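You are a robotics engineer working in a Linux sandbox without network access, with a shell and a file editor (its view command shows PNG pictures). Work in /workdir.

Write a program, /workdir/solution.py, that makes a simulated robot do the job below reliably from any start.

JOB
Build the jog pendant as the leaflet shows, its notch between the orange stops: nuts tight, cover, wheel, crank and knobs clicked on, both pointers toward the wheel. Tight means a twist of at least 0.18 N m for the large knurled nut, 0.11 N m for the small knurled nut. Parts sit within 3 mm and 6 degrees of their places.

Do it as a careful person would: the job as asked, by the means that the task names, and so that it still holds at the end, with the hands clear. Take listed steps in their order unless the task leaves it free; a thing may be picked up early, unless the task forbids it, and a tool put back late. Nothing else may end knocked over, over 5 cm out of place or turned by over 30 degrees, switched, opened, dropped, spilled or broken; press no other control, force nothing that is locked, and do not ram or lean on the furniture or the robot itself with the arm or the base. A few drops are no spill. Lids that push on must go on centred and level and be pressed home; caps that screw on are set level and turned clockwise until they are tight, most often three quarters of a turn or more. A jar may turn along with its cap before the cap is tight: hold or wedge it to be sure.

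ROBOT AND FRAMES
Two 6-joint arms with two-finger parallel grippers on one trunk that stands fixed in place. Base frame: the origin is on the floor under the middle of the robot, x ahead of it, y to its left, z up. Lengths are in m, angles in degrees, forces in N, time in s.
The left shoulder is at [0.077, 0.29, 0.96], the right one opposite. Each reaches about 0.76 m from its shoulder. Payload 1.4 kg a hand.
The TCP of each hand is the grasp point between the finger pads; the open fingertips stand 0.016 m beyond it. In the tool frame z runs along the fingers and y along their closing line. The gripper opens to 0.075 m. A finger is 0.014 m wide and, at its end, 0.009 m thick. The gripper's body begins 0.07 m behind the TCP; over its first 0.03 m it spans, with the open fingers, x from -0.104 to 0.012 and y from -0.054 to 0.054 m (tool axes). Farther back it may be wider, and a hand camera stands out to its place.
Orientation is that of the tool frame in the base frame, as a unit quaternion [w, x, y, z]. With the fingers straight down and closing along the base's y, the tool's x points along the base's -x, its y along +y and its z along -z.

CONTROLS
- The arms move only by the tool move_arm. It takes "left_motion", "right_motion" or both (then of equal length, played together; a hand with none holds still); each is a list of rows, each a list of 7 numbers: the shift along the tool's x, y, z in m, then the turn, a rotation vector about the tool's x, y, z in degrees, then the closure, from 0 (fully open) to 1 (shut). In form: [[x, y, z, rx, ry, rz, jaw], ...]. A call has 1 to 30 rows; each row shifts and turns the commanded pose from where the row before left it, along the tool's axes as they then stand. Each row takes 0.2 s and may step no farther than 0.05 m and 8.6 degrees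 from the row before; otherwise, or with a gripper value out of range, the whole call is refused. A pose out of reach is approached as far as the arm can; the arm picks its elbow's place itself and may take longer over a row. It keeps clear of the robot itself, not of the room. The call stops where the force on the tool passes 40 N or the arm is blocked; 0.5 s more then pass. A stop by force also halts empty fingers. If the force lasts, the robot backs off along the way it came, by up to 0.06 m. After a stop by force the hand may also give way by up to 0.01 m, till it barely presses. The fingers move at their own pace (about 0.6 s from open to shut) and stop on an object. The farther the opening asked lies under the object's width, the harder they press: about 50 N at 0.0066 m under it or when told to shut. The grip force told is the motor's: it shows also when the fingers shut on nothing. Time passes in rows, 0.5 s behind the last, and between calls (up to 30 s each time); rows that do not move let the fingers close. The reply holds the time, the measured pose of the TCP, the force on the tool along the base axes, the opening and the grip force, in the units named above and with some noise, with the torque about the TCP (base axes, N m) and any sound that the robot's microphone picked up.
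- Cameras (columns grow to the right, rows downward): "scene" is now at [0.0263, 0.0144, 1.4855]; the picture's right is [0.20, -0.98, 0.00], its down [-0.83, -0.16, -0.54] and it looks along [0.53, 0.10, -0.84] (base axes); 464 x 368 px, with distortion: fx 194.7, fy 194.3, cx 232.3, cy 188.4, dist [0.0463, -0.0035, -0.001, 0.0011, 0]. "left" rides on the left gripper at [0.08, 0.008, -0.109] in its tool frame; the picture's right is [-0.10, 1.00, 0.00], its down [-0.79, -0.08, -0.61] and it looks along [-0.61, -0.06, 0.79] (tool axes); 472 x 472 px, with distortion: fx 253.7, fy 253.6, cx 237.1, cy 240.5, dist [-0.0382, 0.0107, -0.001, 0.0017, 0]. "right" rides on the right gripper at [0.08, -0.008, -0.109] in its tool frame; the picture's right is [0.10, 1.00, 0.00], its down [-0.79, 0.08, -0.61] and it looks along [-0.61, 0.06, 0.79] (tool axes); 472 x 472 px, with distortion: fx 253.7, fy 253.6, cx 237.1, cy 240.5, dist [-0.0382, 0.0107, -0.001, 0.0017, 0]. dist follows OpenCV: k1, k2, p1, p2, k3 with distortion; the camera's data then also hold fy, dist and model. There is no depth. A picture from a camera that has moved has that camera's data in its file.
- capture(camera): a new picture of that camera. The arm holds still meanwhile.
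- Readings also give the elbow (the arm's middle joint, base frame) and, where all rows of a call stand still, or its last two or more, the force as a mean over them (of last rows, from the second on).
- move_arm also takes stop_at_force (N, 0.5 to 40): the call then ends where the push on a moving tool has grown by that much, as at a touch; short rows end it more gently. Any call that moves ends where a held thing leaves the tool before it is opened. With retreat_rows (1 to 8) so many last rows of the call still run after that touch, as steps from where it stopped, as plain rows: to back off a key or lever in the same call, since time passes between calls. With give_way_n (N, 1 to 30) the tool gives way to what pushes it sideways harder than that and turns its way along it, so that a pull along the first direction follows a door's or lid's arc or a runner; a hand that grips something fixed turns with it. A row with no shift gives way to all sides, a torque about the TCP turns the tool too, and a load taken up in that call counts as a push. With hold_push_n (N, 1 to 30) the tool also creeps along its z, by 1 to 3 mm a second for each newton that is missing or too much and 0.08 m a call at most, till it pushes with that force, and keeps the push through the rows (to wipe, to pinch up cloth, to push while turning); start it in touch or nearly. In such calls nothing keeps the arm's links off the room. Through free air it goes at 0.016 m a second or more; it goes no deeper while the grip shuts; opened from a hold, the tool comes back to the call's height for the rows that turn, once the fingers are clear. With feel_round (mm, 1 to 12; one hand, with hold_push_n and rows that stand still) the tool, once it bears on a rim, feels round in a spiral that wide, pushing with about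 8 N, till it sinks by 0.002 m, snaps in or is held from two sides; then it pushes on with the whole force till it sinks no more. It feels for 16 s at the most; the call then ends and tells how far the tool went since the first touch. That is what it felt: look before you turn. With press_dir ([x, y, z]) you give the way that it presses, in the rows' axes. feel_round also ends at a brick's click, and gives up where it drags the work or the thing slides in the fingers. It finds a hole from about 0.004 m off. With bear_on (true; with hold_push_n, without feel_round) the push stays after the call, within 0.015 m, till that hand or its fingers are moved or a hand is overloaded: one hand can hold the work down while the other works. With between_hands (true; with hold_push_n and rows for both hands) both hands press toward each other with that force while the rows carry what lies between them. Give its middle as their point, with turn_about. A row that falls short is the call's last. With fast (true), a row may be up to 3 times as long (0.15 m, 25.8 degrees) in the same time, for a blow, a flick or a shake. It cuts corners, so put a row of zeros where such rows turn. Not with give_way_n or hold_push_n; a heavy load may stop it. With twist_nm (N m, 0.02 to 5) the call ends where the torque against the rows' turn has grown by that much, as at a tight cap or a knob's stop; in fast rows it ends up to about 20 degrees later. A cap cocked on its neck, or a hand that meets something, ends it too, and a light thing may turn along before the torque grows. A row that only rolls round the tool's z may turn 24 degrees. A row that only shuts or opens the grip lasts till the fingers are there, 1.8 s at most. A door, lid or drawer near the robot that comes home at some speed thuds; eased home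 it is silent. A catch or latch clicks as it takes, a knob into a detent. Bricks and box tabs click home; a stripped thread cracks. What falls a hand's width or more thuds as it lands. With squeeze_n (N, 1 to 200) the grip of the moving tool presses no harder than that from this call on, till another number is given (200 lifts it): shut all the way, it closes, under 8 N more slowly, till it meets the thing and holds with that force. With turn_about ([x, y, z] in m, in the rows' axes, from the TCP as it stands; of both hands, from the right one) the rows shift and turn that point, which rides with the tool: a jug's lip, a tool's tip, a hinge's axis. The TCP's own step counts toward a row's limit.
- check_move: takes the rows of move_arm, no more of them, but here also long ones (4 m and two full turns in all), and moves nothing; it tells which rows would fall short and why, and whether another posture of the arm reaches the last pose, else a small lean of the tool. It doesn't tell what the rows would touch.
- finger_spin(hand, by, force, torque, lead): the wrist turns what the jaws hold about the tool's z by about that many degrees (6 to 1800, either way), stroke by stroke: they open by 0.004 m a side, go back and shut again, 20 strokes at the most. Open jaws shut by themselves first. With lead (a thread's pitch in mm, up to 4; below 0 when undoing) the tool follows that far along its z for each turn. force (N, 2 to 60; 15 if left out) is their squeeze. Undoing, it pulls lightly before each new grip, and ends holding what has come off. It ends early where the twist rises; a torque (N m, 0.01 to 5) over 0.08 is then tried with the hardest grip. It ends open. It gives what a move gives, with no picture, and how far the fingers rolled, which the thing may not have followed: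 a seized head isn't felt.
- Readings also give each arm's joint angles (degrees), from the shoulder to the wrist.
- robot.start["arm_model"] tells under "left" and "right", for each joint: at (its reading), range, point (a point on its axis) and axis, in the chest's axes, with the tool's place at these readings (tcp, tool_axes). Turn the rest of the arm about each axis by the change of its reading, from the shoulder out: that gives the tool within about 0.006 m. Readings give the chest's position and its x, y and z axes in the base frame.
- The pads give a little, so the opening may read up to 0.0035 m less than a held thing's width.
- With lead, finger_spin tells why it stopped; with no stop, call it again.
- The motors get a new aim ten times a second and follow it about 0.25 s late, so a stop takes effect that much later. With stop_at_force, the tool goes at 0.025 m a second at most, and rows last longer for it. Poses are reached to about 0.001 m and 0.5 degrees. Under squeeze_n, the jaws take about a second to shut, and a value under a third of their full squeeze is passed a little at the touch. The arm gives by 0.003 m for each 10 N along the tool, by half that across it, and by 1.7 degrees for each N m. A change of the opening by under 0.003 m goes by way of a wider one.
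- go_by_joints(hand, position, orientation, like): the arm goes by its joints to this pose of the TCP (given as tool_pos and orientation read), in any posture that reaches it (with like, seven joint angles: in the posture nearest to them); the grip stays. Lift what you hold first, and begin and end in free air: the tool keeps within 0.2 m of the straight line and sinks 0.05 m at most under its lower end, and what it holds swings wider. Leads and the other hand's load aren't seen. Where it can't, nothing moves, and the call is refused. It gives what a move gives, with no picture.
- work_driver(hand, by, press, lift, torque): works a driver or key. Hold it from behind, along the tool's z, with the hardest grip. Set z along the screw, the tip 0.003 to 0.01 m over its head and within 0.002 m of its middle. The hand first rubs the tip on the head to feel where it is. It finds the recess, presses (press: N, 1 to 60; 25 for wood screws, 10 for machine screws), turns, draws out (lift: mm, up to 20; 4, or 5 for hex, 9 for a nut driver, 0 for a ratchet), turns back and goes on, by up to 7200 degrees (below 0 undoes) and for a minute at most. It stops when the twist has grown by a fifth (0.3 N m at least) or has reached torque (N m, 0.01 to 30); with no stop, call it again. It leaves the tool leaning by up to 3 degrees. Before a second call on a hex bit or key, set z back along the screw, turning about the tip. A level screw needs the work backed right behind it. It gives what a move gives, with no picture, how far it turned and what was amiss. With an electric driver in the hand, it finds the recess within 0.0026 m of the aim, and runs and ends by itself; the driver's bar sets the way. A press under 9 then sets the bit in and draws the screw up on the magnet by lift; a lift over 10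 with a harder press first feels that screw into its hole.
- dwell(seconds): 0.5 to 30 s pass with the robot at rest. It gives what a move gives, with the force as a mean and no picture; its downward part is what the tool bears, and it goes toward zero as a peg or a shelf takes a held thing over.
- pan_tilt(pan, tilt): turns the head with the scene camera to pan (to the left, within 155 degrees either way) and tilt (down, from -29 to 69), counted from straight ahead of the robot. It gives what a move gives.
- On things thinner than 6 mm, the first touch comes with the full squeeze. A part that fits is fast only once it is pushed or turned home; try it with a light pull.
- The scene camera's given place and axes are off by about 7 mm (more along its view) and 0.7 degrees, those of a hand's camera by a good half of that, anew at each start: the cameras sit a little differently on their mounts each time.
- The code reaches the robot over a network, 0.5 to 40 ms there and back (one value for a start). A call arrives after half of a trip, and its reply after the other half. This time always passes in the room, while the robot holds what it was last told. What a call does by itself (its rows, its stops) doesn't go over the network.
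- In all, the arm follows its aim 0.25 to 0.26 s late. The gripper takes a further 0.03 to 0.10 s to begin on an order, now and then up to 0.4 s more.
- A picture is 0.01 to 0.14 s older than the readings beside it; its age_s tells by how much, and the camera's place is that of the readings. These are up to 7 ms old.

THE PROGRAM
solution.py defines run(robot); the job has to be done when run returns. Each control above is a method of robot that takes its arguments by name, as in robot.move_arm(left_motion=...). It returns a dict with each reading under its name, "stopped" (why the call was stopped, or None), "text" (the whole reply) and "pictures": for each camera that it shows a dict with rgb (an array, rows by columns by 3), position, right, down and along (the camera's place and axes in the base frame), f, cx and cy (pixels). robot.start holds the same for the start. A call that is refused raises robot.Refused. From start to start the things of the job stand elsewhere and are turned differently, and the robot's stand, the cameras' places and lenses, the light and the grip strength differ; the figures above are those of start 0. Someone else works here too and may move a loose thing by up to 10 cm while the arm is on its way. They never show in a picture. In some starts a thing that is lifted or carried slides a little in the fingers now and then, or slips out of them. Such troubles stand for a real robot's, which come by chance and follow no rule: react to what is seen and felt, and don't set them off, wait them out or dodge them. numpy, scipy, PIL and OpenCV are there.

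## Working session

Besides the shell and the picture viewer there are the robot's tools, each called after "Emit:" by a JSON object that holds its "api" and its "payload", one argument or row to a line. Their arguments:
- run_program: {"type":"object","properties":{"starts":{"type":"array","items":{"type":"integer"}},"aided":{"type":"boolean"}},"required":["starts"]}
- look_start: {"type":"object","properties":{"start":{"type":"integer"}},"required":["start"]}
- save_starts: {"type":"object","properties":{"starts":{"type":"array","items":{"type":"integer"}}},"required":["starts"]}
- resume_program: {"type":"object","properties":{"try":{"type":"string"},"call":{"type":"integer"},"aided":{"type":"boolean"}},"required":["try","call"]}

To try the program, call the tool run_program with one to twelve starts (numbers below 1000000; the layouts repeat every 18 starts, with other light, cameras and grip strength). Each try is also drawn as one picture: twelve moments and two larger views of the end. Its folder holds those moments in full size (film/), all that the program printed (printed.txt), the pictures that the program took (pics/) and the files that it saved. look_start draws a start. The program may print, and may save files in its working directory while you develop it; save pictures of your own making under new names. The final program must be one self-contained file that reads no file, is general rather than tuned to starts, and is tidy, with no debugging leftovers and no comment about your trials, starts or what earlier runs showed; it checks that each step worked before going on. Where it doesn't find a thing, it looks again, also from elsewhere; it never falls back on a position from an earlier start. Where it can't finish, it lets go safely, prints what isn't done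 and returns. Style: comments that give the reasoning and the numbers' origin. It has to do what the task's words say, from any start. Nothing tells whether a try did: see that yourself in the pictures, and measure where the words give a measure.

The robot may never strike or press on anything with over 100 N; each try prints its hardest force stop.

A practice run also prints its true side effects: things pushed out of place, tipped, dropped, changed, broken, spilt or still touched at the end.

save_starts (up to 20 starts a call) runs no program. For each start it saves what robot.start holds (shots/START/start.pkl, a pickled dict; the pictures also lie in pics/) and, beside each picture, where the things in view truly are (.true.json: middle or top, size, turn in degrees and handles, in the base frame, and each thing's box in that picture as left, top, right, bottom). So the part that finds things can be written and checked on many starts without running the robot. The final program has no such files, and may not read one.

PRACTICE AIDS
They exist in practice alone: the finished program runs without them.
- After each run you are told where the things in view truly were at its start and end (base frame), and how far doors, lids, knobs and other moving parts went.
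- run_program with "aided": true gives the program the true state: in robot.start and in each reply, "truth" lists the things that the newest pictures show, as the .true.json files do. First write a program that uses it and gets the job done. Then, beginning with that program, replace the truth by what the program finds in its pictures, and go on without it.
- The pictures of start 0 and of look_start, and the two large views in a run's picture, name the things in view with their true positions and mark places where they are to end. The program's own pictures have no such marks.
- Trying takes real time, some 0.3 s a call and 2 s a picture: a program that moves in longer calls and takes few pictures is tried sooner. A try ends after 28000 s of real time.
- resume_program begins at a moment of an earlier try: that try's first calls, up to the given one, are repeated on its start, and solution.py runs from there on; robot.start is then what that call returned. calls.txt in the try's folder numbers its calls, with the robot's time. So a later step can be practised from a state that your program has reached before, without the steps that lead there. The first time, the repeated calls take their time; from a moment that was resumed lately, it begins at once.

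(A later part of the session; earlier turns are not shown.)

```bash
cd /workdir; cat src/a_geom.py src/b_shape.py src/d_view.py; cat t_drop.py
```

```text
import contextlib
import dataclasses
import functools
import itertools

import cv2
import numpy as np
from scipy.optimize import least_squares
from scipy.spatial import ConvexHull, cKDTree
from scipy.spatial.transform import Rotation
from scipy.special import ndtr

cv2.setNumThreads(1)

# ---------------------------------------------------------------------------
# Poses. Lengths are in mm and angles in degrees; a pose is a 4 x 4 matrix.
# ---------------------------------------------------------------------------

X, Y, Z = np.eye(3)


def vec(*values):
    return np.array(values, float)


def grid(xs, ys, zs):
    return np.array(list(itertools.product(xs, ys, zs)), float)


def unit(v):
    return v / np.linalg.norm(v, axis=-1, keepdims=True)


def cross(a, b):
    return a[..., [1, 2, 0]] * b[..., [2, 0, 1]] - a[..., [2, 0, 1]] * b[..., [1, 2, 0]]


def rot(rotvec):
    return cv2.Rodrigues(np.radians(np.asarray(rotvec, float)))[0]


def rotvec(R):
    if np.trace(R) < -0.9:      # near half a turn, where the short formula loses the axis
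        return Rotation.from_matrix(R).as_rotvec(degrees=True)
    axis = vec(R[2, 1] - R[1, 2], R[0, 2] - R[2, 0], R[1, 0] - R[0, 1])
    sine = np.linalg.norm(axis) + 1e-15
    return axis / sine * np.degrees(np.arctan2(sine, np.trace(R) - 1))


def pose(p=(0, 0, 0), R=None, yaw=0.0):
    T = np.eye(4)
    T[:3, :3] = rot(Z * yaw) if R is None else R
    T[:3, 3] = p
    return T


def inv(T):
    return pose(-T[:3, :3].T @ T[:3, 3], T[:3, :3].T)


def apply(T, points):
    return np.asarray(points, float) @ T[:3, :3].T + T[:3, 3]


def nudged(T, d):
    """T shifted by d[:3] and turned about its own origin by d[3:]."""
    return pose(T[:3, 3] + d[:3], rot(d[3:]) @ T[:3, :3])


def gap(A, B):
    """The nudge that takes B to A."""
    return np.r_[A[:3, 3] - B[:3, 3], rotvec(A[:3, :3] @ B[:3, :3].T)]


def shifted(T, d):
    return pose(T[:3, 3] + d, T[:3, :3])


def wrap(angle, period=360.0):
    return (angle + period / 2) % period - period / 2


def yaw_of(T):
    return np.degrees(np.arctan2(T[1, 0], T[0, 0]))


def angle_between(a, b):
    return np.degrees(np.arctan2(np.linalg.norm(cross(a, b)), np.dot(a, b)))


def tilt_of(T):
    return angle_between(T[:3, 2], Z)


def swing(a, b):
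    """The shortest rotation that takes direction a to b."""
    axis = cross(a, b)
    return rot(axis / (np.linalg.norm(axis) + 1e-12) * angle_between(a, b))


# ---------------------------------------------------------------------------
# Shapes: the edges a camera can see of a thing, and the solids that hide them.
# ---------------------------------------------------------------------------

class Shape:
    STEP = 2.0   # spacing of the points along an edge, 3 to 4 px at the fingertips

    def __init__(self):
        self.points, self.tangents = np.zeros((0, 3)), np.zeros((0, 3))
        self.rounds = []                 # cones, whose outline depends on the view
        self.planes, self.firsts = np.zeros((0, 4)), []
        self.hulls, self.corners = [], np.zeros((0, 3))
        self.paints = []
        self.round = False               # whether it looks the same at any turn about z

    def _add(self, points, tangents):
        self.points = np.vstack([self.points, points])
        self.tangents = np.vstack([self.tangents, tangents])

    def line(self, a, b):
        a, b = vec(*a), vec(*b)
        n = max(1, int(np.linalg.norm(b - a) / self.STEP - 0.37))
        along = np.linspace(0, 1, n + 2)[1:-1, None]
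        self._add(a + along * (b - a), np.tile(unit(b - a), (n, 1)))

    def loop(self, corners):
        for a, b in zip(corners, list(corners[1:]) + [corners[0]]):
            self.line(a, b)

    def rect(self, x0, x1, y0, y1, z):
        self.loop([(x0, y0, z), (x1, y0, z), (x1, y1, z), (x0, y1, z)])

    @staticmethod
    def _around(axis, n):
        u = unit(cross(axis, Y))
        angles = np.linspace(0, 2 * np.pi, n, endpoint=False)[:, None]
        return np.cos(angles) * u + np.sin(angles) * cross(axis, u)

    def circle(self, centre, radius, axis=Z):
        out = self._around(axis, max(12, int(2 * np.pi * radius / self.STEP)))
        self._add(centre + radius * out, cross(axis, out))

    def solid(self, corners):
        """A convex body that hides what lies behind it."""
        corners = np.asarray(corners, float)
        planes = ConvexHull(corners).equations
        planes = planes[np.unique(planes.round(5), axis=0, return_index=True)[1]]
        self.firsts.append(len(self.planes))
        self.planes = np.vstack([self.planes, planes])
        self.hulls.append(corners)
        self.corners = np.vstack([self.corners, corners])
        self.low, self.high = self.corners.min(axis=0), self.corners.max(axis=0)

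    def prism(self, near, far):
        self.solid(list(near) + list(far))
        self.loop(near)
        self.loop(far)
        for a, b in zip(near, far):
            self.line(a, b)

    def box(self, x0, x1, y0, y1, z0, z1, edges=True):
        low, high = ([(x0, y0, z), (x1, y0, z), (x1, y1, z), (x0, y1, z)] for z in (z0, z1))
        if edges:
            self.prism(low, high)
        else:
            self.solid(low + high)

    def cone(self, start, length, r0, r1=None, axis=Z, rims=(True, True)):
        start, r1 = vec(*start), r0 if r1 is None else r1
        ends = ((start, r0), (start + length * axis, r1))
        self.solid(np.vstack([c + r * self._around(axis, 16) for c, r in ends]))
        self.rounds.append((start, length, r0, r1, axis))
        for (centre, radius), wanted in zip(ends, rims):
            if wanted:
                self.circle(centre, radius, axis)

    def tube(self, start, length, inner, outer):
        start = vec(*start)
        self.rounds.append((start, length, outer, outer, Z))
        for z, radius in itertools.product((0, length), (inner, outer)):
            self.circle(start + Z * z, radius)
        for angle in range(0, 360, 60):     # a little is left out, so that no edge hides itself
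            self.solid([start + rot(Z * (angle + a)) @ (r, 0, z) for z in (0, length)
                        for a, r in [(-1, 1.17 * inner), (61, 1.17 * inner)] + [(a, outer) for a in (-1, 20, 40, 61)]])

    def paint(self, colour, xs, ys, zs):
        """A group of spots on the surface (all combinations) that should show this colour."""
        self.paints.append((colour, grid(xs, ys, zs)))

    def paint_round(self, colour, *circles, centre=(0, 0), count=12):
        """A group of spots on level circles, each given as (radius, height)."""
        self.paints.append((colour, np.vstack([vec(*centre, z) + r * self._around(Z, count) for r, z in circles])))

    def edges_from(self, eye):
        """Edge points and their directions, with the cones' outlines as seen from eye."""
        points, tangents = [self.points], [self.tangents]
        for start, length, r0, r1, axis in self.rounds:
            height = (eye - start) @ axis
            out = eye - start - height * axis
            cos = (r0 + (r1 - r0) * height / length) / (np.linalg.norm(out) + 1e-9)
            if abs(cos) < 0.95:
                n = max(2, int(length / self.STEP * 1.4))
                along = np.linspace(0, 1, n + 2)[1:-1, None]
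                out = unit(out)
                beside = np.sqrt(1 - cos ** 2) * cross(axis, out)
                for e in (cos * out + beside, cos * out - beside):
                    a, b = start + r0 * e, start + length * axis + r1 * e
                    points.append(a + along * (b - a))
                    tangents.append(np.tile(unit(b - a), (n, 1)))
        return np.vstack(points), np.vstack(tangents)

    def hides(self, points, eye, grow=-0.08):
        """Which points are hidden from eye (all in this shape's frame) by its solids."""
        if not self.firsts or not len(points):
            return np.zeros(len(points), bool)
        if (np.minimum(points.min(axis=0), eye) > self.high + 1).any() or \
                (np.maximum(points.max(axis=0), eye) < self.low - 1).any():
            return np.zeros(len(points), bool)
        at_point = points @ self.planes[:, :3].T + self.planes[:, 3] - grow
        slope = self.planes[:, :3] @ eye + self.planes[:, 3] - grow - at_point
        crossing = -at_point / np.where(np.abs(slope) < 1e-9, 1e-9, slope)
        enter = np.maximum.reduceat(np.where(slope <= -1e-9, crossing, 0), self.firsts, axis=1)
        leave = np.minimum.reduceat(np.where(slope > -1e-9, crossing, 1), self.firsts, axis=1)
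        return (np.maximum(enter, 0) < np.minimum(leave, 1)).any(axis=1)


    def distance(self, points):
        """Roughly how far the points (in this shape's frame) lie outside its solids; negative inside."""
        heights = points @ self.planes[:, :3].T + self.planes[:, 3]
        return np.maximum.reduceat(heights, self.firsts, axis=1).min(axis=1)


# ---------------------------------------------------------------------------
# Pictures, and fitting shapes to their edges.
# ---------------------------------------------------------------------------

# Ranges of log brightness, greenness and warmth against the mat's, which takes out light and colour cast.
COLOURS = {
    "mat": ((-0.7, 0.4), (-0.035, 0.05), (-0.08, 0.08)),
    "black": ((-9, -0.65), (-0.2, -0.05), (-0.2, 0.15)),
    "slate": ((-0.95, -0.25), (-0.16, -0.07), (-0.06, 0.03)),
    "grey": ((-0.7, 0.0), (-0.16, -0.07), (-0.06, 0.03)),
    "metal": ((-0.75, 9), (-0.18, -0.07), (-0.1, 0.16)),
    "mirror": ((-2.2, 9), (-0.18, -0.07), (-0.1, 0.18)),
    "pale": ((0.05, 9), (-0.18, -0.05), (-0.4, 0.2)),
    "green": ((-9, -0.2), (0.12, 9), (-0.6, 0.1)),
    "navy": ((-9, -0.35), (-0.2, 0.05), (-9, -0.35)),
    "blue": ((-0.45, 0.4), (-0.2, 0.1), (-9, -0.45)),
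    "brass": ((-1.2, 9), (-0.06, 0.2), (0.25, 1.1)),
    "orange": ((-1.2, 0.4), (-0.35, 0.05), (0.9, 9)),
    "red": ((-9, 0.2), (-9, -0.22), (0.3, 9)),
}
COLOUR_SOFTNESS = (0.2, 0.03, 0.08)


def distinctness(slope, level):
    """Relative contrast, saturating, so that faint edges on black count and glints do not dominate."""
    contrast = np.maximum(slope - 1.2, 0) / (level + 25)     # 1.2 grey levels a pixel is grain
    return contrast / (contrast + 0.08)


def sample(image, uv):
    return cv2.remap(image, np.float32(uv), None, cv2.INTER_LINEAR, borderMode=cv2.BORDER_REPLICATE)


class View:
    """A hand camera's picture, with the best known pose of the camera and of the gripper before it."""

    def __init__(self, picture, cam, gripper):
        self.f = vec(picture["f"], picture.get("fy", picture["f"]))
        self.centre = vec(picture["cx"], picture["cy"])
        self.dist = vec(*picture.get("dist", [0] * 5))
        self.image = cv2.GaussianBlur(picture["rgb"].astype(np.float32), (0, 0), 0.6)
        self.size = vec(*self.image.shape[1::-1])
        self.cam = cam
        self.gripper = gripper      # (shape, pose in the camera's frame), the two fingers first
        self.colours = {}
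        self.anchored = False       # whether cam comes from the cradle in this very picture

    def slack(self, point):
        """Pixels by which it may disagree with another there: the arm's readings are only good to 2 mm."""
        return np.clip(np.linalg.norm(point[:2]) / 50 - 1.5, 0.3, 2.5) if self.anchored else 2.5

    @property
    def eye(self):
        return self.cam[:3, 3]

    def pixels(self, points):
        p = (points - self.eye) @ self.cam[:3, :3]
        depth = np.maximum(p[..., 2], 1.0)
        x, y = p[..., 0] / depth, p[..., 1] / depth
        r2 = np.minimum(x * x + y * y, 4.0)
        k1, k2, p1, p2, k3 = self.dist
        gain = 1 + r2 * (k1 + r2 * (k2 + r2 * k3))
        return self.centre + self.f * np.stack([x * gain + 2 * p1 * x * y + p2 * (r2 + 2 * x * x),
                                                y * gain + 2 * p2 * x * y + p1 * (r2 + 2 * y * y)], -1)

    def rays(self, uv):
        flat = cv2.undistortPoints(np.float64((uv - self.centre) / self.f)[:, None], np.eye(3), self.dist)[:, 0]
        return np.c_[flat, np.ones(len(flat))] @ self.cam[:3, :3].T

    def clear(self):
        """1 where the gripper leaves the view free."""
        clear = np.ones(self.image.shape[:2], np.uint8)
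        for shape, T in self.gripper:
            for corners in shape.hulls:
                outline = cv2.convexHull(self.pixels(apply(self.cam @ T, corners)).astype(np.int32))
                cv2.fillConvexPoly(clear, outline, 0)
        return cv2.erode(clear, np.ones((7, 7)))

    def tone(self):
        """Each pixel's log brightness, greenness and warmth, less the mat's."""
        r, g, b = np.moveaxis(np.log(self.image + 4), -1, 0)
        tone = np.stack([np.log(self.image.mean(axis=-1) + 1), g - (r + b) / 2, r - b], -1)
        # The fingers are a known grey, which tells roughly how the mat must look; then the mat tells it itself.
        backs = [apply(self.cam @ T, [(5.8, side * (0.5 - z / 6), z) for z in range(-45, -10, 3)])
                 for side, (_, T) in zip((-1, 1), self.gripper)]
        mat = np.median(sample(tone, self.pixels(np.array(backs))).reshape(-1, 3), axis=0) + (1.1, 0.08, -0.04)
        pixels = tone[::3, ::3][self.clear[::3, ::3] > 0]
        for window in ((0.7, 0.045, 0.09), (0.5, 0.03, 0.04)):
            near = (np.abs(pixels - mat) < window).all(axis=1)
            if near.sum() > 300:
                mat = np.median(pixels[near], axis=0)
        return np.float16(tone - mat)

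    def colour(self, name):
        """How well each pixel fits the named colour (0 to 255)."""
        if name not in self.colours:
            low, high = np.float32(COLOURS[name]).T
            if self.eye[2] < 185:       # this close, the hand shades what lies between the fingers
                low[0] -= 0.8
            outside = np.maximum(np.maximum(low - self.tone, self.tone - high), 0) / np.float32(COLOUR_SOFTNESS)
            self.colours[name] = np.uint8(255 * np.clip(1 - outside, 0, 1).prod(axis=-1))
        return self.colours[name]

    def edge_maps(self):
        """For each of eight directions, how distinct an edge runs within about a pixel (0 to 255)."""
        gx, gy = (cv2.Sobel(self.image, cv2.CV_32F, *d) / 8 for d in ((1, 0), (0, 1)))
        xx, xy, yy = (gx * gx).sum(2), (gx * gy).sum(2), (gy * gy).sum(2)
        strength = distinctness(np.sqrt(xx + yy), self.image.mean(axis=2))
        maps = []
        for angle in np.arange(8) * np.pi / 8:
            c, s = float(np.cos(angle)), float(np.sin(angle))
            aligned = (c * c * xx + 2 * c * s * xy + s * s * yy) / (xx + yy + 1e-6)
            maps.append(cv2.blur(strength * np.square(np.square(aligned)), (3, 3)))
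        return np.uint8(255 * np.array(maps))

    def sees(self, points, bodies=(), own=(), gripper=True):
        """Which points are in the picture and hidden by neither gripper, bodies nor their own shapes."""
        uv = self.pixels(points)
        seen = ((uv > 3) & (uv < self.size - 4)).all(axis=1)
        if not seen.any():
            return seen
        # The gripper is grown a little, since an edge next to its outline is blurred into that.
        screens = [(s, T, -0.08) for s, T in own] + [(s, T, -0.25) for s, T in bodies]
        if gripper and not sample(self.clear, uv[None, seen]).all():
            screens += [(s, self.cam @ T, 0.8) for s, T in self.gripper]
        for shape, T, grow in screens:
            seen[seen] = ~shape.hides((points[seen] - T[:3, 3]) @ T[:3, :3], (self.eye - T[:3, 3]) @ T[:3, :3], grow)
        return seen

    def edges(self, own, bodies=(), gripper=True):
        """The visible edge points of the (shape, pose) pairs in own, their pixels and normals."""
        points, tangents = [], []
        for shape, T in own:
            p, t = shape.edges_from((self.eye - T[:3, 3]) @ T[:3, :3])
            points.append(apply(T, p))
            tangents.append(t @ T[:3, :3].T)
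        points, tangents = np.vstack(points), np.vstack(tangents)
        side_on = np.abs((tangents * unit(points - self.eye)).sum(axis=1)) < 0.98
        keep = side_on & self.sees(points, bodies, own, gripper)
        points, tangents = points[keep], tangents[keep]
        uv = self.pixels(points)
        along = unit(self.pixels(points + 0.1 * tangents) - uv + 1e-12)
        return points, uv, along[:, ::-1] * (-1, 1)

    def steps(self, uv, normals, reach):
        """Where the picture has a step along each normal, and how distinct it is (0 to 1)."""
        offsets = np.arange(-reach - 1, reach + 1.01, 0.5)
        across = uv[:, None] + offsets[None, :, None] * normals[:, None]
        left, middle, right = (sample(self.image, across + k * (normals[:, ::-1] * (1, -1))[:, None])
                               for k in (-1.2, 0, 1.2))
        profile = (left + middle + right) / 3
        slope = np.linalg.norm(profile[:, 2:] - profile[:, :-2], axis=2)
        a, b, c = slope[:, :-2], slope[:, 1:-1], slope[:, 2:]
        peak = (b >= a) & (b > c)
        at = offsets[2:-2] + 0.25 * peak * (a - c) / np.minimum(a - 2 * b + c, -1e-6)
        askew = np.linalg.norm(right - left, axis=2)[:, 2:-2] / 2.4 / (b + 1e-6)     # the step runs another way
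        return at, peak * distinctness(b, profile[:, 2:-2].mean(axis=2)) / (1 + (askew / 0.5) ** 4)


def spread(*sd, axes=None):
    """The information matrix of a pose with these standard deviations along and about the axes."""
    R = np.kron(np.eye(2), np.eye(3) if axes is None else axes[:3, :3])
    return R @ np.diag(1 / np.square(sd)) @ R.T


class Fit:
    """A fitted pose T, the share of its edges that were found, and the pictures' information on it."""

    def __init__(self, T, support=0.0, count=0, information=np.zeros((6, 6))):
        self.T, self.support, self.count, self.information = T, support, count, information
        self.quality = 0.0      # the support, less what the colours and other things say against it
        self.slip = 0.0         # how far the pictures had to be shifted to agree

    @property
    def plausible(self):
        """Good enough for a thing that is expected there; seen at a glancing angle, its colours may not show."""
        return self.quality > 0.26 or self.support > 0.45


def fit_edges(views, members, T, prior, bodies=(), reach=4.0, mean=None, gripper=True):
    """Move the rigid group of (shape, pose in the group) from T until its edges lie on the pictures'.

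    Each edge point is drawn to the steps near it, within a range that shrinks from reach to a pixel.
    The prior (an information matrix) ties the pose to mean, which is T unless given. The pose is that
    in the first view; the others may shift by their slack.
    """
    mean, slips = T if mean is None else mean, np.zeros((len(views), 2))
    if len(members) == 1 and members[0][0].round:
        prior = prior + 1e4 * np.outer(*[np.r_[0, 0, 0, T[:3, 2]]] * 2)
    slacks = np.array([max(view.slack(T[:3, 3]), views[0].slack(T[:3, 3])) for view in views])
    for search in [reach / 2 ** k for k in range(4) if reach / 2 ** k > 3] + [3.0]:
        tracks = []
        for k, view in enumerate(views):
            points, uv, normals = view.edges([(s, T @ M) for s, M in members], bodies, gripper)
            if len(points) >= 6:
                pull = np.column_stack([((view.pixels(points + 0.01 * e) - uv) * normals).sum(1) / 0.01
                                        for e in (X, Y, Z)])
                tracks.append((k, apply(inv(T), points), uv + slips[k], normals, pull,
                               *view.steps(uv + slips[k], normals, search)))
        if not tracks:
            return Fit(T)
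        for sigma in np.geomspace(search / 2, max(0.7, search / 4), 5):
            H, g, found, slip_steps = np.zeros((6, 6)), np.zeros(6), [], []
            for k, local, uv, normals, pull, at, strength in tracks:
                points = apply(T, local)
                off = at - ((views[k].pixels(points) + slips[k] - uv) * normals).sum(1)[:, None]
                share = strength * np.exp(-0.5 * (off / sigma) ** 2)
                total = share.sum(1)
                found.append(total / (total + 0.25))
                # Neighbouring points err together, so each counts for 2 px rather than its own 0.4.
                J = np.c_[pull, np.radians(cross(points - T[:3, 3], pull)), normals]
                A, b = (J.T * found[-1]) @ J, J.T @ (found[-1] * (share * off).sum(1) / (total + 1e-9))
                stiffness = 1 / slacks[k] ** 2 if k else 1e6
                give = np.linalg.inv(A[6:, 6:] + stiffness * np.eye(2))
                slip_steps.append((k, give @ (b[6:] - stiffness * slips[k]), give @ A[6:, :6]))
                H += A[:6, :6] - A[:6, 6:] @ slip_steps[-1][2]
                g += b[:6] - A[:6, 6:] @ slip_steps[-1][1]
            step = np.linalg.solve(H + prior, g - prior @ gap(T, mean))
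            T = nudged(T, step)
            for k, own, coupled in slip_steps:
                slips[k] += own - coupled @ step
    found = np.concatenate(found)
    fit = Fit(T, found.sum() / (len(found) + 4), len(found), H)
    fit.slip = np.square(slips / np.maximum(slacks, 2)[:, None]).sum()
    return fit
def main(robot):
    job=Job(robot); BENCH[:]=[job]; job.find_cradle(); job.survey()
    rng=np.random.default_rng(int(abs(job.arms[0].errors[0])*1000))
    for kind in (KNOB,SWITCH,SMALL_NUT,GLAND,WHEEL,ENCODER,KNOB,SWITCH,LARGE_NUT,SMALL_NUT,RING):
        try:
            if not job.loose(kind): continue
            thing=job.loose(kind)[0]
            if not job.inspect(thing,job.nearer_arm(thing.middle)) or job.neighbours(thing)[0]: continue
            arm=job.nearer_arm(thing.middle); e=Planner(job,thing).aside(arm)
            if e is None: continue
            job.pick(thing,e); arm=e.arm
            mode=rng.choice(['move','tilt']); lean=rng.choice([-30,40,55]) if mode=='tilt' else 0
            up=rng.uniform(40,65); T=shifted(e.goal@e.grasp,Z*up); T=pose(T[:3,3],T[:3,:3]@rot(Y*lean)) if arm.solve(pose(T[:3,3],T[:3,:3]@rot(Y*lean))) is not None else T
            if mode=='move':
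                job.travel(arm,shifted(T,vec(0,-60*np.sign(T[1,3]),0)))
                target=arm.within_reach(shifted(T,vec(0,40*np.sign(T[1,3]),0)))[1]; rows=arm.rows_between(arm.command,target,28.); arm.command=target
                arm.span=arm.opening()+12
                for r in rows[2:]: r[6]=1-arm.span/FULL_OPENING
                arm.send(rows)
            else:
                job.travel(arm,T); arm.jaws(arm.opening()+12)
            tilt=tilt_of(arm.tool()@arm.hold); near=T[:3,3]*(1,1,0); arm.held=None; job.things.remove(thing); arm.jaws(50)
            ids=[]
            for dx,dy in ((0,0),(70,60),(70,-60)):
                ids+=[v.index for v in job.look_at(arm,near+(dx,dy,0),250,[dy/3])]
            names=[k for k,v in {'selector knob':KNOB,'rotary switch':SWITCH,'small knurled nut':SMALL_NUT,'large knurled nut':LARGE_NUT,'cable gland':GLAND,'hand wheel':WHEEL,'round encoder':ENCODER,'scale ring':RING}.items() if v is kind]
            ts=[(inv(arm.base@pose(arm.errors[6:]))[0,0],t) for t in job.link.state['truth'] if t['name']==names[0]]
            C=job.__dict__.setdefault('C0',None)
            ts=sorted([(np.linalg.norm((np.array(t['centre'])*1000-tr.c)[:2]-near[:2]),k,t) for k,(_,t) in enumerate(ts)])
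            if ts:
                t=ts[0][2]; p=np.array(t['centre'])*1000-tr.c
                ids+=[v.index for v in job.look_at(arm,p,210,(-35,35))+job.look_at(arm,p,220,[0],slant=30)]
                job.things.append(Thing(BLOCK,pose(p*(1,1,0))))
                print('DROP',kind.name,mode,'%.0f'%tilt,'h%.0f'%up,'-> tilt',t['tilt'],'z %.0f off %.0f'%(p[2],ts[0][0]))
                dbg('DROP',kind.name,mode,tilt,up,t['tilt'],p,t['yaw'],ids)
            else: print('DROP',kind.name,'lost')
        except Trouble as t:
            dbg('TROUBLE',t)
            with contextlib.suppress(Trouble): job.let_go()
_look=Bench.look
def _l(s,arm):
    v=_look(s,arm); tr(s); return v
Bench.look=_l
def run(robot): dev_run(robot,main)
```

```bash
cd /workdir; for s in 24 31 35; do echo == $s; grep -E "EXP|stroke" runs/030_start$s/log.txt | awk '/EXP/{f=1} f' | head -42 | cut -c1-190; done
```

```text
== 24
1123 1780s EXP none start [0.8 -0.3 0.5] 0.00 [-2.3 1.5 0.9] 24.80 cover [0 -1 39] 0 0 d nut [46 -1 55] -73 0
1125 1783s EXP none 3 tw 0.060 0.060 [-2.8 0.8 0.3] [-0.8 -0.8 0.6] j6 41.6 40.9  cover [0 0 39] -1 0 d nut [46 -1 55] -73 0
1127 1784s EXP none 6 tw 0.140 0.140 [1.2 -0.7 1.3] [0.2 0.2 1.4] j6 38.6 37.9  cover [0 0 39] -1 0 d nut [46 -1 55] -73 0
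1129 1786s EXP none 9 tw 0.150 0.150 [-5.3 3.0 0.3] [-0.3 -0.9 1.5] j6 36.1 34.9  cover [0 0 39] -1 0 d nut [46 -1 55] -74 0
1131 1787s EXP none 12 tw 0.190 0.190 [-2.3 0.8 0.1] [0.1 0.5 1.9] j6 33.4 31.9  cover [0 0 39] -1 0 d nut [46 -1 55] -76 0
1133 1788s EXP none 15 tw 0.280 0.280 [1.5 -1.6 0.9] [0.9 0.9 2.8] j6 30.2 28.9  cover [0 0 39] -1 0 d nut [46 -1 55] -79 0
1135 1789s EXP none 18 tw 0.300 0.300 [-1.0 0.5 0.8] [0.0 0.5 3.0] j6 27.9 25.9  cover [0 0 39] -1 0 d nut [46 -1 55] -81 0
1137 1791s EXP none 21 tw 0.320 0.320 [-1.7 0.2 -0.9] [1.0 0.6 3.2] j6 24.8 22.9  cover [0 0 39] -1 0 d nut [46 -1 55] -84 0
1139 1792s EXP none 24 tw 0.210 0.210 [1.1 -1.8 1.3] [0.3 1.6 2.1] j6 21.4 20.0 POP cover [1 1 39] -4 1 d nut [47 -2 55] -87 1
1140 1793s EXP back 2 tw 0.070 j6 22.0 21.9
1141 1794s EXP back 4 tw -0.020 j6 23.3 23.9
1142 1795s EXP back 6 tw -0.110 j6 25.1 25.9
1143 1796s EXP back 9 tw -0.110 j6 28.1 28.9
1175 1847s EXP down start [-0.6 0.9 0.6] 0.05 [-0.4 -1.2 7.9] 25.30 cover [0 0 39] 1 0 d nut [46 1 55] -82 0
1177 1849s EXP down 3 tw 0.300 0.300 [0.2 -1.8 7.9] [2.2 1.7 3.0] j6 43.1 41.5  cover [0 0 39] 1 0 d nut [46 1 55] -83 0
1179 1850s EXP down 6 tw 0.370 0.370 [-0.2 -1.1 8.6] [2.3 1.9 3.7] j6 40.0 38.5  cover [0 0 39] 1 0 d nut [46 1 55] -83 0
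1181 1851s EXP down 9 tw 0.280 0.280 [-1.9 -0.6 8.1] [2.4 2.1 2.8] j6 37.0 35.5  cover [0 0 39] 1 0 d nut [46 1 55] -83 0
1183 1852s EXP down 12 tw 0.250 0.250 [-0.4 -1.5 8.3] [2.0 2.3 2.5] j6 33.8 32.5  cover [0 0 39] 1 0 d nut [46 1 55] -83 0
1185 1854s EXP down 15 tw 0.210 0.210 [3.4 -3.4 7.4] [3.7 2.9 2.1] j6 30.1 29.5  cover [0 0 39] 1 0 d nut [46 1 55] -83 0
1187 1855s EXP down 18 tw 0.240 0.240 [-2.2 -0.2 7.9] [1.8 1.2 2.4] j6 27.7 26.6  cover [0 0 39] 1 0 d nut [46 1 55] -83 0
1189 1856s EXP down 21 tw 0.350 0.350 [-2.5 -0.9 7.5] [2.3 1.3 3.5] j6 25.7 23.6  cover [0 0 39] 1 0 d nut [46 1 55] -83 0
1191 1857s EXP down 24 tw 0.540 0.540 [-2.1 -1.5 8.6] [3.0 1.1 5.4] j6 23.8 20.6  cover [0 0 39] 1 0 d nut [46 1 55] -83 0
1192 1858s EXP back 2 tw 0.230 j6 23.9 22.6
1193 1859s EXP back 4 tw -0.090 j6 24.2 24.6
1194 1859s EXP back 6 tw -0.170 j6 24.9 26.6
1195 1860s EXP back 9 tw -0.390 j6 26.9 29.5
1207 1871s EXP +y start [1.7 -0.5 0.3] 0.10 [0.8 -1.5 0.5] 25.40 cover [0 0 39] 1 1 d nut [46 1 55] -83 1
1209 1873s EXP +y 3 tw 0.260 0.260 [6.7 -4.6 0.7] [1.3 2.3 2.6] j6 42.5 40.9  cover [0 0 39] 1 1 d nut [46 1 56] -83 1
1211 1874s EXP +y 6 tw 0.240 0.240 [-2.8 0.1 0.2] [0.2 0.4 2.4] j6 39.5 37.9  cover [0 0 39] 1 1 d nut [46 1 56] -83 1
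1213 1875s EXP +y 9 tw 0.210 0.210 [-1.3 -0.7 -0.6] [0.3 0.7 2.1] j6 36.1 34.9  cover [0 0 39] 1 1 d nut [46 1 56] -83 1
1215 1876s EXP +y 12 tw 0.190 0.190 [3.9 -3.4 0.1] [0.9 0.6 1.9] j6 32.5 31.9  cover [0 0 39] 1 1 d nut [46 1 56] -83 1
1217 1877s EXP +y 15 tw 0.070 0.070 [2.0 -1.2 0.4] [0.8 1.0 0.7] j6 29.2 28.9  cover [0 0 39] 1 1 d nut [46 1 55] -83 1
1219 1879s EXP +y 18 tw 0.190 0.190 [2.7 -3.0 -0.5] [1.2 1.1 1.9] j6 26.7 26.0  cover [0 1 39] 1 2 d nut [46 2 56] -83 2
1221 1881s EXP +y 21 tw 0.210 0.210 [-3.7 0.8 1.0] [-0.3 0.2 2.1] j6 24.4 23.0  cover [0 1 40] 1 2 d nut [46 2 56] -83 2
1223 1882s EXP +y 24 tw 0.180 0.180 [-0.8 -1.2 0.5] [0.2 0.8 1.8] j6 21.2 20.0 POP cover [0 1 40] -2 2 d nut [46 0 56] -86 2
1224 1883s EXP back 2 tw 0.000 j6 22.0 22.0
1225 1883s EXP back 4 tw -0.010 j6 23.7 24.0
1226 1884s EXP back 6 tw 0.040 j6 25.2 26.0
1227 1885s EXP back 9 tw -0.130 j6 27.7 28.9
1269 1949s EXP -y start [1.0 -0.1 -0.0] -0.10 [-1.4 2.3 1.2] 25.20 cover [0 0 39] 2 0 d nut [46 1 55] -83 0
1271 1950s EXP -y 3 tw 0.260 0.260 [-5.3 3.3 1.0] [-0.6 -0.6 2.6] j6 44.4 43.1  cover [0 0 39] 1 1 d nut [46 0 55] -83 1
1273 1952s EXP -y 6 tw 0.160 0.160 [2.6 -1.1 1.7] [0.3 0.6 1.6] j6 40.6 40.1 POP cover [1 0 38] -3 0 d nut [47 -2 55] -87 0
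== 31
1047 1588s EXP +y start [1.4 -0.4 0.8] 0.03 [2.3 -1.4 -0.1] 25.10 cover [0 0 39] -1 1 d nut [46 0 55] -4 1
1049 1590s EXP +y 3 tw 0.100 0.100 [1.0 -2.5 0.7] [0.6 0.8 1.0] j6 57.7 57.2  cover [0 1 39] -1 2 d nut [46 0 56] -4 2
1051 1591s EXP +y 6 tw 0.050 0.050 [-6.1 3.0 0.7] [0.6 0.9 0.5] j6 54.2 54.2  cover [0 1 39] -1 1 d nut [46 1 56] -4 1
1053 1592s EXP +y 9 tw 0.110 0.110 [-2.0 -0.9 0.6] [0.3 -0.1 1.1] j6 52.0 51.1  cover [0 1 39] -1 2 d nut [46 1 56] -4 2
1055 1594s EXP +y 12 tw 0.200 0.200 [2.6 -4.5 1.3] [0.4 0.9 2.0] j6 49.2 48.1  cover [0 1 40] -1 2 d nut [46 1 56] -4 2
1057 1595s EXP +y 15 tw 0.340 0.340 [3.4 -4.0 -0.3] [0.5 1.1 3.4] j6 46.6 45.1  cover [0 1 40] -1 3 d nut [46 1 56] -6 3
1059 1596s EXP +y 18 tw 0.350 0.350 [2.5 -3.6 -0.1] [0.1 0.6 3.5] j6 44.0 42.1  cover [0 1 40] -1 3 d nut [46 1 56] -8 3
1061 1597s EXP +y 21 tw 0.300 0.300 [0.1 -3.5 0.1] [0.3 1.2 3.0] j6 40.5 39.1 POP cover [0 1 40] -4 3 d nut [46 -1 57] -12 3
1062 1598s EXP back 2 tw 0.080 j6 41.2 41.1
1063 1599s EXP back 4 tw -0.020 j6 42.5 43.1
1064 1600s EXP back 6 tw 0.010 j6 44.6 45.1
1065 1600s EXP back 9 tw -0.070 j6 47.5 48.1
1110 1664s EXP -y start [0.1 0.5 1.7] -0.09 [-0.4 1.3 0.8] 25.20 cover [0 -1 39] 1 1 d nut [46 0 55] -6 1
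1112 1666s EXP -y 3 tw 0.150 0.150 [-2.5 3.0 0.0] [-1.2 -0.5 1.5] j6 60.5 59.4  cover [0 -1 39] 1 2 d nut [46 -1 56] -6 2
1114 1667s EXP -y 6 tw 0.100 0.100 [-6.8 5.8 -0.6] [-0.4 -0.8 1.0] j6 57.0 56.3  cover [0 -1 39] 1 1 d nut [46 0 56] -6 1
1116 1669s EXP -y 9 tw 0.030 0.030 [-7.0 7.1 0.9] [-0.8 -0.5 0.3] j6 53.7 53.3  cover [0 -1 39] 1 1 d nut [46 0 56] -6 1
1118 1670s EXP -y 12 tw 0.100 0.100 [0.9 0.4 0.5] [0.2 0.1 1.0] j6 50.9 50.2  cover [0 -1 39] 1 1 d nut [46 0 56] -6 1
1120 1671s EXP -y 15 tw 0.020 0.020 [-1.6 2.5 1.0] [0.2 0.8 0.2] j6 47.3 47.2 POP cover [1 -1 40] -1 1 d nut [47 -2 56] -8 1
1121 1672s EXP back 2 tw -0.090 j6 48.5 49.2
1122 1672s EXP back 4 tw -0.140 j6 50.3 51.3
1123 1673s EXP back 6 tw -0.200 j6 51.8 53.3
1124 1674s EXP back 9 tw -0.250 j6 54.5 56.3
1157 1728s EXP down start [-0.3 -0.5 1.0] -0.01 [1.5 -1.0 6.4] 25.30 cover [0 0 39] 0 0 d nut [46 0 55] -5 0
1159 1729s EXP down 3 tw 0.100 0.100 [1.0 0.2 6.4] [0.7 1.3 1.0] j6 59.3 58.8  cover [0 0 39] 0 0 d nut [46 0 55] -5 0
1161 1730s EXP down 6 tw 0.070 0.070 [0.1 -0.4 5.2] [1.3 1.0 0.7] j6 55.8 55.7  cover [0 0 39] 0 0 d nut [46 0 55] -5 0
1163 1731s EXP down 9 tw 0.050 0.050 [-2.8 2.6 5.0] [0.8 0.3 0.5] j6 52.6 52.7  cover [0 0 39] 0 0 d nut [46 0 55] -5 0
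1165 1732s EXP down 12 tw 0.170 0.170 [-1.9 0.6 4.7] [1.4 0.8 1.7] j6 50.4 49.6  cover [0 0 39] 0 0 d nut [46 0 55] -5 0
1167 1734s EXP down 15 tw 0.320 0.320 [-0.7 -1.0 7.0] [1.6 0.8 3.2] j6 47.6 46.6  cover [0 0 39] 0 0 d nut [46 0 55] -6 0
1169 1735s EXP down 18 tw 0.270 0.270 [-2.8 1.5 5.5] [0.6 0.1 2.7] j6 45.1 43.6  cover [0 0 39] 0 0 d nut [46 0 55] -8 0
1171 1736s EXP down 21 tw 0.330 0.330 [-0.1 -1.9 4.1] [1.2 0.5 3.3] j6 41.9 40.6  cover [0 0 39] 0 0 d nut [46 0 55] -11 0
1173 1737s EXP down 24 tw 0.320 0.320 [-0.9 -0.4 5.4] [2.3 1.6 3.2] j6 39.1 37.6  cover [0 0 39] 0 0 d nut [46 0 55] -14 0
1175 1738s EXP down 27 tw 0.390 0.390 [-4.5 2.4 7.0] [1.3 1.0 3.9] j6 36.6 34.6  cover [0 0 39] 0 0 d nut [46 0 55] -16 0
1177 1739s EXP down 30 tw 0.400 0.400 [-0.8 -0.7 2.7] [2.2 1.0 4.0] j6 33.6 31.6  cover [0 0 39] 0 0 d nut [46 0 55] -18 0
1179 1741s EXP down 33 tw 0.360 0.360 [-6.7 4.7 5.7] [1.3 -1.0 3.6] j6 30.8 28.6  cover [0 0 39] 0 0 d nut [46 0 55] -21 0
1181 1742s EXP down 36 tw 0.510 0.510 [-3.7 2.0 7.3] [1.3 0.7 5.1] j6 28.1 25.7  cover [0 0 39] 0 0 d nut [46 0 55] -21 0
1182 1742s EXP back 2 tw 0.150 j6 28.3 27.7
1183 1743s EXP back 4 tw -0.040 j6 28.9 29.6
1184 1744s EXP back 6 tw -0.090 j6 30.2 31.6
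1185 1745s EXP back 9 tw -0.190 j6 32.5 34.6
1196 1756s EXP none start [-3.0 -2.4 -4.4] 0.09 [-8.5 5.3 0.5] 25.00 cover [0 0 39] 0 0 d nut [46 0 55] -21 0
1198 1757s EXP none 3 tw 0.370 0.370 [5.6 -4.8 1.4] [2.4 1.6 3.7] j6 60.3 58.7  cover [0 0 39] 0 1 d nut [46 0 55] -21 1
1200 1758s EXP none 6 tw 0.160 0.160 [-2.5 3.2 0.5] [0.5 0.9 1.6] j6 56.2 55.7 POP cover [0 1 40] -4 2 d nut [46 -2 56] -26 2
== 35
```

```bash
cd /workdir; for s in 24 31; do grep -E "seated cable" runs/030_start$s/log.txt | cut -c1-200; done; for s in 22 23 32 35; do grep -E "seated cable" runs/030_start$s/log.txt | cut -c1-200; done; tail -12 runs/031_start29/log.txt | cut -c1-250; grep -n "TROUBLE" runs/030*/log.txt | cut -c1-220
```

```text
 492  726s seated cable gland 0.60 [0.0 -0.4 -0.4 -0.0 -3.8 0.0] [-84.1 -0.6 18.7] [True, True] #181
1573 2397s seated cable gland 0.56 [-1.0 3.0 -2.7 1.7 -2.5 -1.6] [-85.7 -0.3 16.4] [True, True, True] #543
 437  613s seated cable gland 0.46 [0.3 -0.2 0.2 -0.6 -3.2 0.1] [-84.3 0.2 19.3] [True, True] #163
1518 2211s seated cable gland 0.47 [-2.3 1.2 -4.2 2.0 1.8 -3.1] [-87.3 -1.1 14.9] [True, True, True] #523
 431  621s seated cable gland 0.61 [-0.6 0.0 -0.4 0.9 -2.2 1.0] [-85.0 -0.0 18.7] [True, True] #161
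1715 2660s seated cable gland 0.53 [-0.6 -0.1 -0.9 1.4 -1.3 -1.5] [-84.9 -0.0 18.2] [True, True, True] #568
 636  922s seated cable gland 0.55 [-0.5 -0.0 0.1 0.4 -1.5 1.0] [-85.1 -0.2 19.2] [True, True] #226
1875 2878s seated cable gland 0.55 [-1.1 0.6 -2.8 0.9 -2.8 -0.1] [-85.6 -0.4 16.4] [True, True, True] #618
 532  767s seated cable gland 0.53 [-0.2 -0.0 -0.1 -0.5 -3.7 -0.3] [-84.1 0.1 19.0] [True, True] #198
1748 2699s seated cable gland 0.53 [-0.4 1.2 -1.6 0.9 -0.3 -1.6] [-85.1 0.3 17.5] [True, True, True] #580
 452  638s seated cable gland 0.56 [-0.0 -0.3 -0.2 -0.4 -3.8 -0.1] [-84.1 0.1 18.9] [True, True] #174
1551 2437s seated cable gland 0.50 [-0.3 -0.2 -0.4 1.3 -0.8 -0.7] [-85.2 0.3 18.7] [True, True, True] #532
    self.travel(arm, tool)
    ~~~~~~~~~~~^^^^^^^^^^^
  File "solution.py", line 1679, in travel
    arm.move(T, pace=28.0 if arm.held else 40.0)
    ~~~~~~~~^^^^^^^^^^^^^^^^^^^^^^^^^^^^^^^^^^^^
  File "solution.py", line 1392, in move
    self.follow([goal], pace)
    ~~~~~~~~~~~^^^^^^^^^^^^^^
  File "solution.py", line 1374, in follow
    raise (Trouble if "left the tool" in stopped else Bump)(f"the {self.side} arm was stopped: {stopped}")
<run_path>.Bump: the right arm was stopped: out of reach

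runs/030_start22/log.txt:1449:1253 1917s TROUBLE experiment over
runs/030_start22/log.txt:1895:1575 2415s TROUBLE the right arm was stopped: out of reach
runs/030_start23/log.txt:396: 305  450s TROUBLE the left arm was stopped: stopped in row 7 (left hand): the held thing left the tool; the commanded pose is now the measured one
runs/030_start23/log.txt:421: 330  496s TROUBLE the left arm was stopped: stopped in row 11 (left hand): the held thing left the tool; the commanded pose is now the measured one
runs/030_start23/log.txt:741: 550  804s TROUBLE the gland does not go into its place
runs/030_start23/log.txt:1207: 928 1398s TROUBLE a part has sprung off
runs/030_start23/log.txt:1263: 982 1488s TROUBLE the right arm was stopped: stopped in row 20 (right hand): the held thing left the tool; the commanded pose is now the measured one
runs/030_start23/log.txt:1512:1223 1922s TROUBLE a part has sprung off
runs/030_start23/log.txt:1841:1569 2415s TROUBLE experiment over
runs/030_start24/log.txt:1541:1300 1992s TROUBLE experiment over
runs/030_start31/log.txt:1457:1221 1795s TROUBLE experiment over
runs/030_start32/log.txt:352: 267  396s TROUBLE the fingers did not get the rotary switch properly
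runs/030_start32/log.txt:825: 635  940s TROUBLE the scale ring is no longer where it was
runs/030_start32/log.txt:1648:1405 2171s TROUBLE experiment over
runs/030_start32/log.txt:1864:1559 2412s TROUBLE a part is not where it was thought to be
runs/030_start35/log.txt:721: 534  768s TROUBLE the large nut is no longer where it was
runs/030_start35/log.txt:1474:1207 1904s TROUBLE a part has sprung off
```

```bash
cd /workdir; cat zz.py; cat dev.py; cat q8.py | head -30; cat sub.py; grep -h DROP runs/031*/log.txt | cut -c1-150
```

```text
# zoomed raw crops: zz.py RUN kindname half ids...
from dev import *
import sys
R=load_rec(sys.argv[1]); half=int(sys.argv[3]); ims=[]
for i in map(int,sys.argv[4:]):
    v=getview(R,i); c=[T for n,T in v.named if n==sys.argv[2]]; T=min(c,key=lambda T:np.linalg.norm(v.pixels(T[:3,3][None])[0]-(236,200)))
    u=v.pixels(T[:3,3][None]+Z*4)[0].astype(int); im=gam(v.rgb,0.7)[max(0,u[1]-half):u[1]+half,max(0,u[0]-half):u[0]+half]
    ims.append(cv2.resize(im,(360,360),interpolation=cv2.INTER_CUBIC)[::-1,::-1])
while len(ims)%4: ims.append(ims[0]*0)
cv2.imwrite('v/a.png',np.vstack([np.hstack(ims[k:k+4]) for k in range(0,len(ims),4)])[...,::-1])
from rec import *
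from sheet import sheet,gam
import glob as _g
for f in sorted(_g.glob('/workdir/src/[a-y]*_*.py')): exec(open(f).read())
NAMES={'back shell':SHELL,'circuit board':BOARD,'rotary switch':SWITCH,'round encoder':ENCODER,'cable gland':GLAND,'front cover':COVER,'scale ring':RING,'small knurled nut':SMALL_NUT,'large knurled nut':LARGE_NUT,'hand wheel':WHEEL,'selector knob':KNOB,'crank handle':CRANK,'board rest':REST,'ring peg':PEG,'crank block':BLOCK,'assembly cradle':CRADLE}
def truth_T(t,C=np.eye(4)):
    k=NAMES[t['name']]; T=pose(np.array(t['centre'])*1000,yaw=t['yaw']+90)
    c=k.shape.corners; T=T@pose(-(c.min(0)*[1,1,0]+c.max(0))/2)
    return inv(C)@T
def draw(v,items,scale=2,g=0.6,bodies=()):
    im=cv2.resize(gam(v.rgb,g),None,fx=scale,fy=scale,interpolation=cv2.INTER_CUBIC)
    for it in items:
        _,uv,_=v.edges([it[:2]],bodies)
        for u in uv: cv2.circle(im,tuple(np.round(((u+.5)*scale-.5)*8).astype(int)),5,it[2] if len(it)>2 else (255,0,255),-1,cv2.LINE_AA,3)
    return im[::-1,::-1]
def mkview(R,m,C):
    p=R['pic'](m[1]); v=View(p,inv(C)@m[2],[(s,inv(m[3])@T) for s,T in fingers_at(m[4])+[(PALM,pose())]]); v.rgb=p['rgb']; v.hand=m[5]; return v
def dbg(*a,**k): pass
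KN={k.name:k for k in LOOSE_KINDS+[CRADLE]}
def getview(R,i):
    d=R['views'][i]; p=R['pic'](i); v=View(p,d['cam'],list(zip([FINGERS[-1],FINGERS[1],PALM],d['gripper']))); v.rgb=p['rgb']; v.index=i
    v.things=[(KN[n].shape,T) for n,T in d['things']]; v.named=d['things']; return v
def show(run,ids,cols=3,crop=None,scale=1,edges=True,g=0.6):
    R=load_rec(run) if isinstance(run,str) else run; ims=[]
    for i in ids:
        if i in R['views']:
            v=getview(R,i); im=cv2.resize(gam(v.rgb,g),None,fx=scale,fy=scale,interpolation=cv2.INTER_CUBIC)
            for k,it in enumerate(v.things if edges else []):
                _,uv,_=v.edges([it],v.things[:k]+v.things[k+1:])
                for u in uv: cv2.circle(im,tuple(np.round(((u+.5)*scale-.5)*8).astype(int)),4,(255,0,255) if k else (0,200,255),-1,cv2.LINE_AA,3)
        else: im=cv2.resize(gam(R['pic'](i)['rgb'],g),None,fx=scale,fy=scale,interpolation=cv2.INTER_CUBIC)
        if crop: im=im[int(crop[1]*scale):int(crop[3]*scale),int(crop[0]*scale):int(crop[2]*scale)]
        im=np.ascontiguousarray(im[::-1,::-1]); cv2.putText(im,str(i),(4,16),0,.55,(255,255,0),2); ims.append(im)
    sheet(ims,min(cols,len(ims)))
# offline planning check from a checkpoint: vantage + errands for all loose things
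from dev import *
import sys,time
exec(open('src/z_dev.py').read())
def dbg(*a,**k): pass
class Fake:
    def __init__(s,st): s.start=st
def load(run,name=None):
    R=load_rec(run); st=R['check'][name or list(R['check'])[0]]
    b=restore(Job,Fake(R['log'][0][2]),st); b.mishaps=0; b.blind=0
    for a in b.arms: a.width=None; a.drift=pose(); a.bend=25.
    return b,R
if __name__=='__main__':
  for run,p,yaw in (('027_start6',(-79,348,0),29),('027_start4',(-94,362,0),174)):
    b,R=load(run)
    for t in b.loose(GLAND): b.things.remove(t)
    g=Thing(GLAND,pose(p,yaw=yaw)@pose((4.2,0,0))); b.things.append(g); arm=b.arms[0]
    for turn in (-35,35):
        T=b.vantage(arm,g.middle,215,turn); print(turn, None if T is None else (T[:3,3],yaw_of(T@pose(yaw=180)),180-tilt_of(T)))
    t0=time.time(); e=Planner(b,g).aside(arm); print(e and (e.cost,e.width,180-tilt_of(e.grasp),e.goal[:3,3]),time.time()-t0)
def sub(p,a,b,n=1):
    p='/workdir/src/'+p; s=open(p).read(); assert s.count(a)>=1,(p,a); open(p,'w').write(s.replace(a,b))
def between(p,a,b,new):
    p='/workdir/src/'+p; s=open(p).read(); i=s.index(a); j=s.index(b,i) if b else len(s); open(p,'w').write(s[:i]+new+s[j:])
 108  171s DROP knob tilt 0.50 48.93 0 [35.0 -243.0 8.0] -92.00 [43, 44, 45, 46, 47, 48]
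 151  242s DROP rotary switch tilt 28.96 50.92 90 [136.0 160.0 10.0] 129.00 [60, 61, 62, 63, 64, 65]
 207  333s DROP cable gland tilt 30.90 58.96 0 [-15.0 279.0 7.0] -90.00 [79, 80, 81, 82, 83, 84]
 259  409s DROP hand wheel move 1.33 49.89 0 [96.0 -139.0 7.0] -60.00 [99, 100, 101, 102, 103, 104]
 308  482s DROP encoder tilt 0.79 48.46 0 [136.0 55.0 23.0] 55.00 [118, 119, 120, 121, 122, 123]
 342  530s DROP knob move 1.99 61.77 0 [97.0 -63.0 8.0] 139.00 [132, 133, 134, 135, 136, 137]
 378  577s DROP rotary switch move 1.38 58.28 0 [177.0 214.0 20.0] 45.00 [147, 148, 149, 150, 151, 152]
 422  641s DROP large nut tilt 29.13 60.55 0 [70.0 -162.0 4.0] -129.00 [164, 165, 166, 167, 168, 169]
 471  721s DROP scale ring move 0.61 40.91 25 [120.0 192.0 14.0] 45.00 [184, 185, 186, 187, 188, 189]
 110  176s DROP knob move 1.25 60.03 180 [30.0 -205.0 8.0] -59.00 [44, 45, 46, 47, 48, 49]
 148  235s DROP rotary switch move 0.74 60.56 0 [78.0 151.0 20.0] -179.00 [58, 59, 60, 61, 62, 63]
 186  288s DROP small nut tilt 27.97 46.38 0 [93.0 -260.0 4.0] -49.00 [72, 73, 74, 75, 76, 77]
 228  355s DROP cable gland move 1.30 45.71 0 [76.0 239.0 7.0] -150.00 [88, 89, 90, 91, 92, 93]
 271  415s DROP hand wheel move 0.70 53.78 0 [151.0 -180.0 7.0] -91.00 [105, 106, 107, 108, 109, 110]
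 311  474s DROP encoder move 0.28 45.96 119 [-28.0 228.0 17.0] 127.00 [120, 121, 122, 123, 124, 125]
 353  534s DROP knob tilt 1.09 57.62 0 [98.0 -105.0 8.0] -152.00 [137, 138, 139, 140, 141, 142]
 390  587s DROP rotary switch tilt 41.39 63.32 90 [-108.0 279.0 10.0] 161.00 [152, 153, 154, 155, 156, 157]
 439  670s DROP scale ring move 0.73 40.72 0 [157.0 -233.0 3.0] -138.00 [172, 173, 174, 175, 176, 177]
 124  190s DROP knob tilt 0.58 58.26 0 [121.0 112.0 8.0] -90.00 [51, 52, 53, 54, 55, 56]
 169  258s DROP small nut tilt 27.81 62.61 90 [-38.0 -287.0 12.0] -173.00 [68, 69, 70, 71, 72, 73]
 214  321s DROP cable gland tilt 0.91 40.36 0 [77.0 190.0 7.0] -89.00 [87, 88, 89, 90, 91, 92]
 265  390s DROP hand wheel move 0.32 58.15 30 [75.0 -158.0 18.0] -90.00 [107, 108, 109, 110, 111, 112]
 302  445s DROP encoder move 0.74 45.79 0 [86.0 238.0 23.0] 45.00 [122, 123, 124, 125, 126, 127]
 340  499s DROP knob move 0.78 44.52 0 [124.0 -163.0 8.0] -90.00 [137, 138, 139, 140, 141, 142]
 375  550s DROP rotary switch move 2.18 44.16 90 [-38.0 269.0 10.0] 89.00 [151, 152, 153, 154, 155, 156]
 418  614s DROP large nut move 2.26 61.75 180 [0.0 -188.0 4.0] 78.00 [168, 169, 170, 171, 172, 173]
 450  656s DROP small nut tilt 1.48 61.57 0 [33.0 -276.0 4.0] -57.00 [181, 182, 183, 184, 185, 186]
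 488  708s DROP scale ring tilt 1.68 53.68 0 [139.0 -279.0 3.0] 91.00 [195, 196, 197, 198, 199, 200]
```

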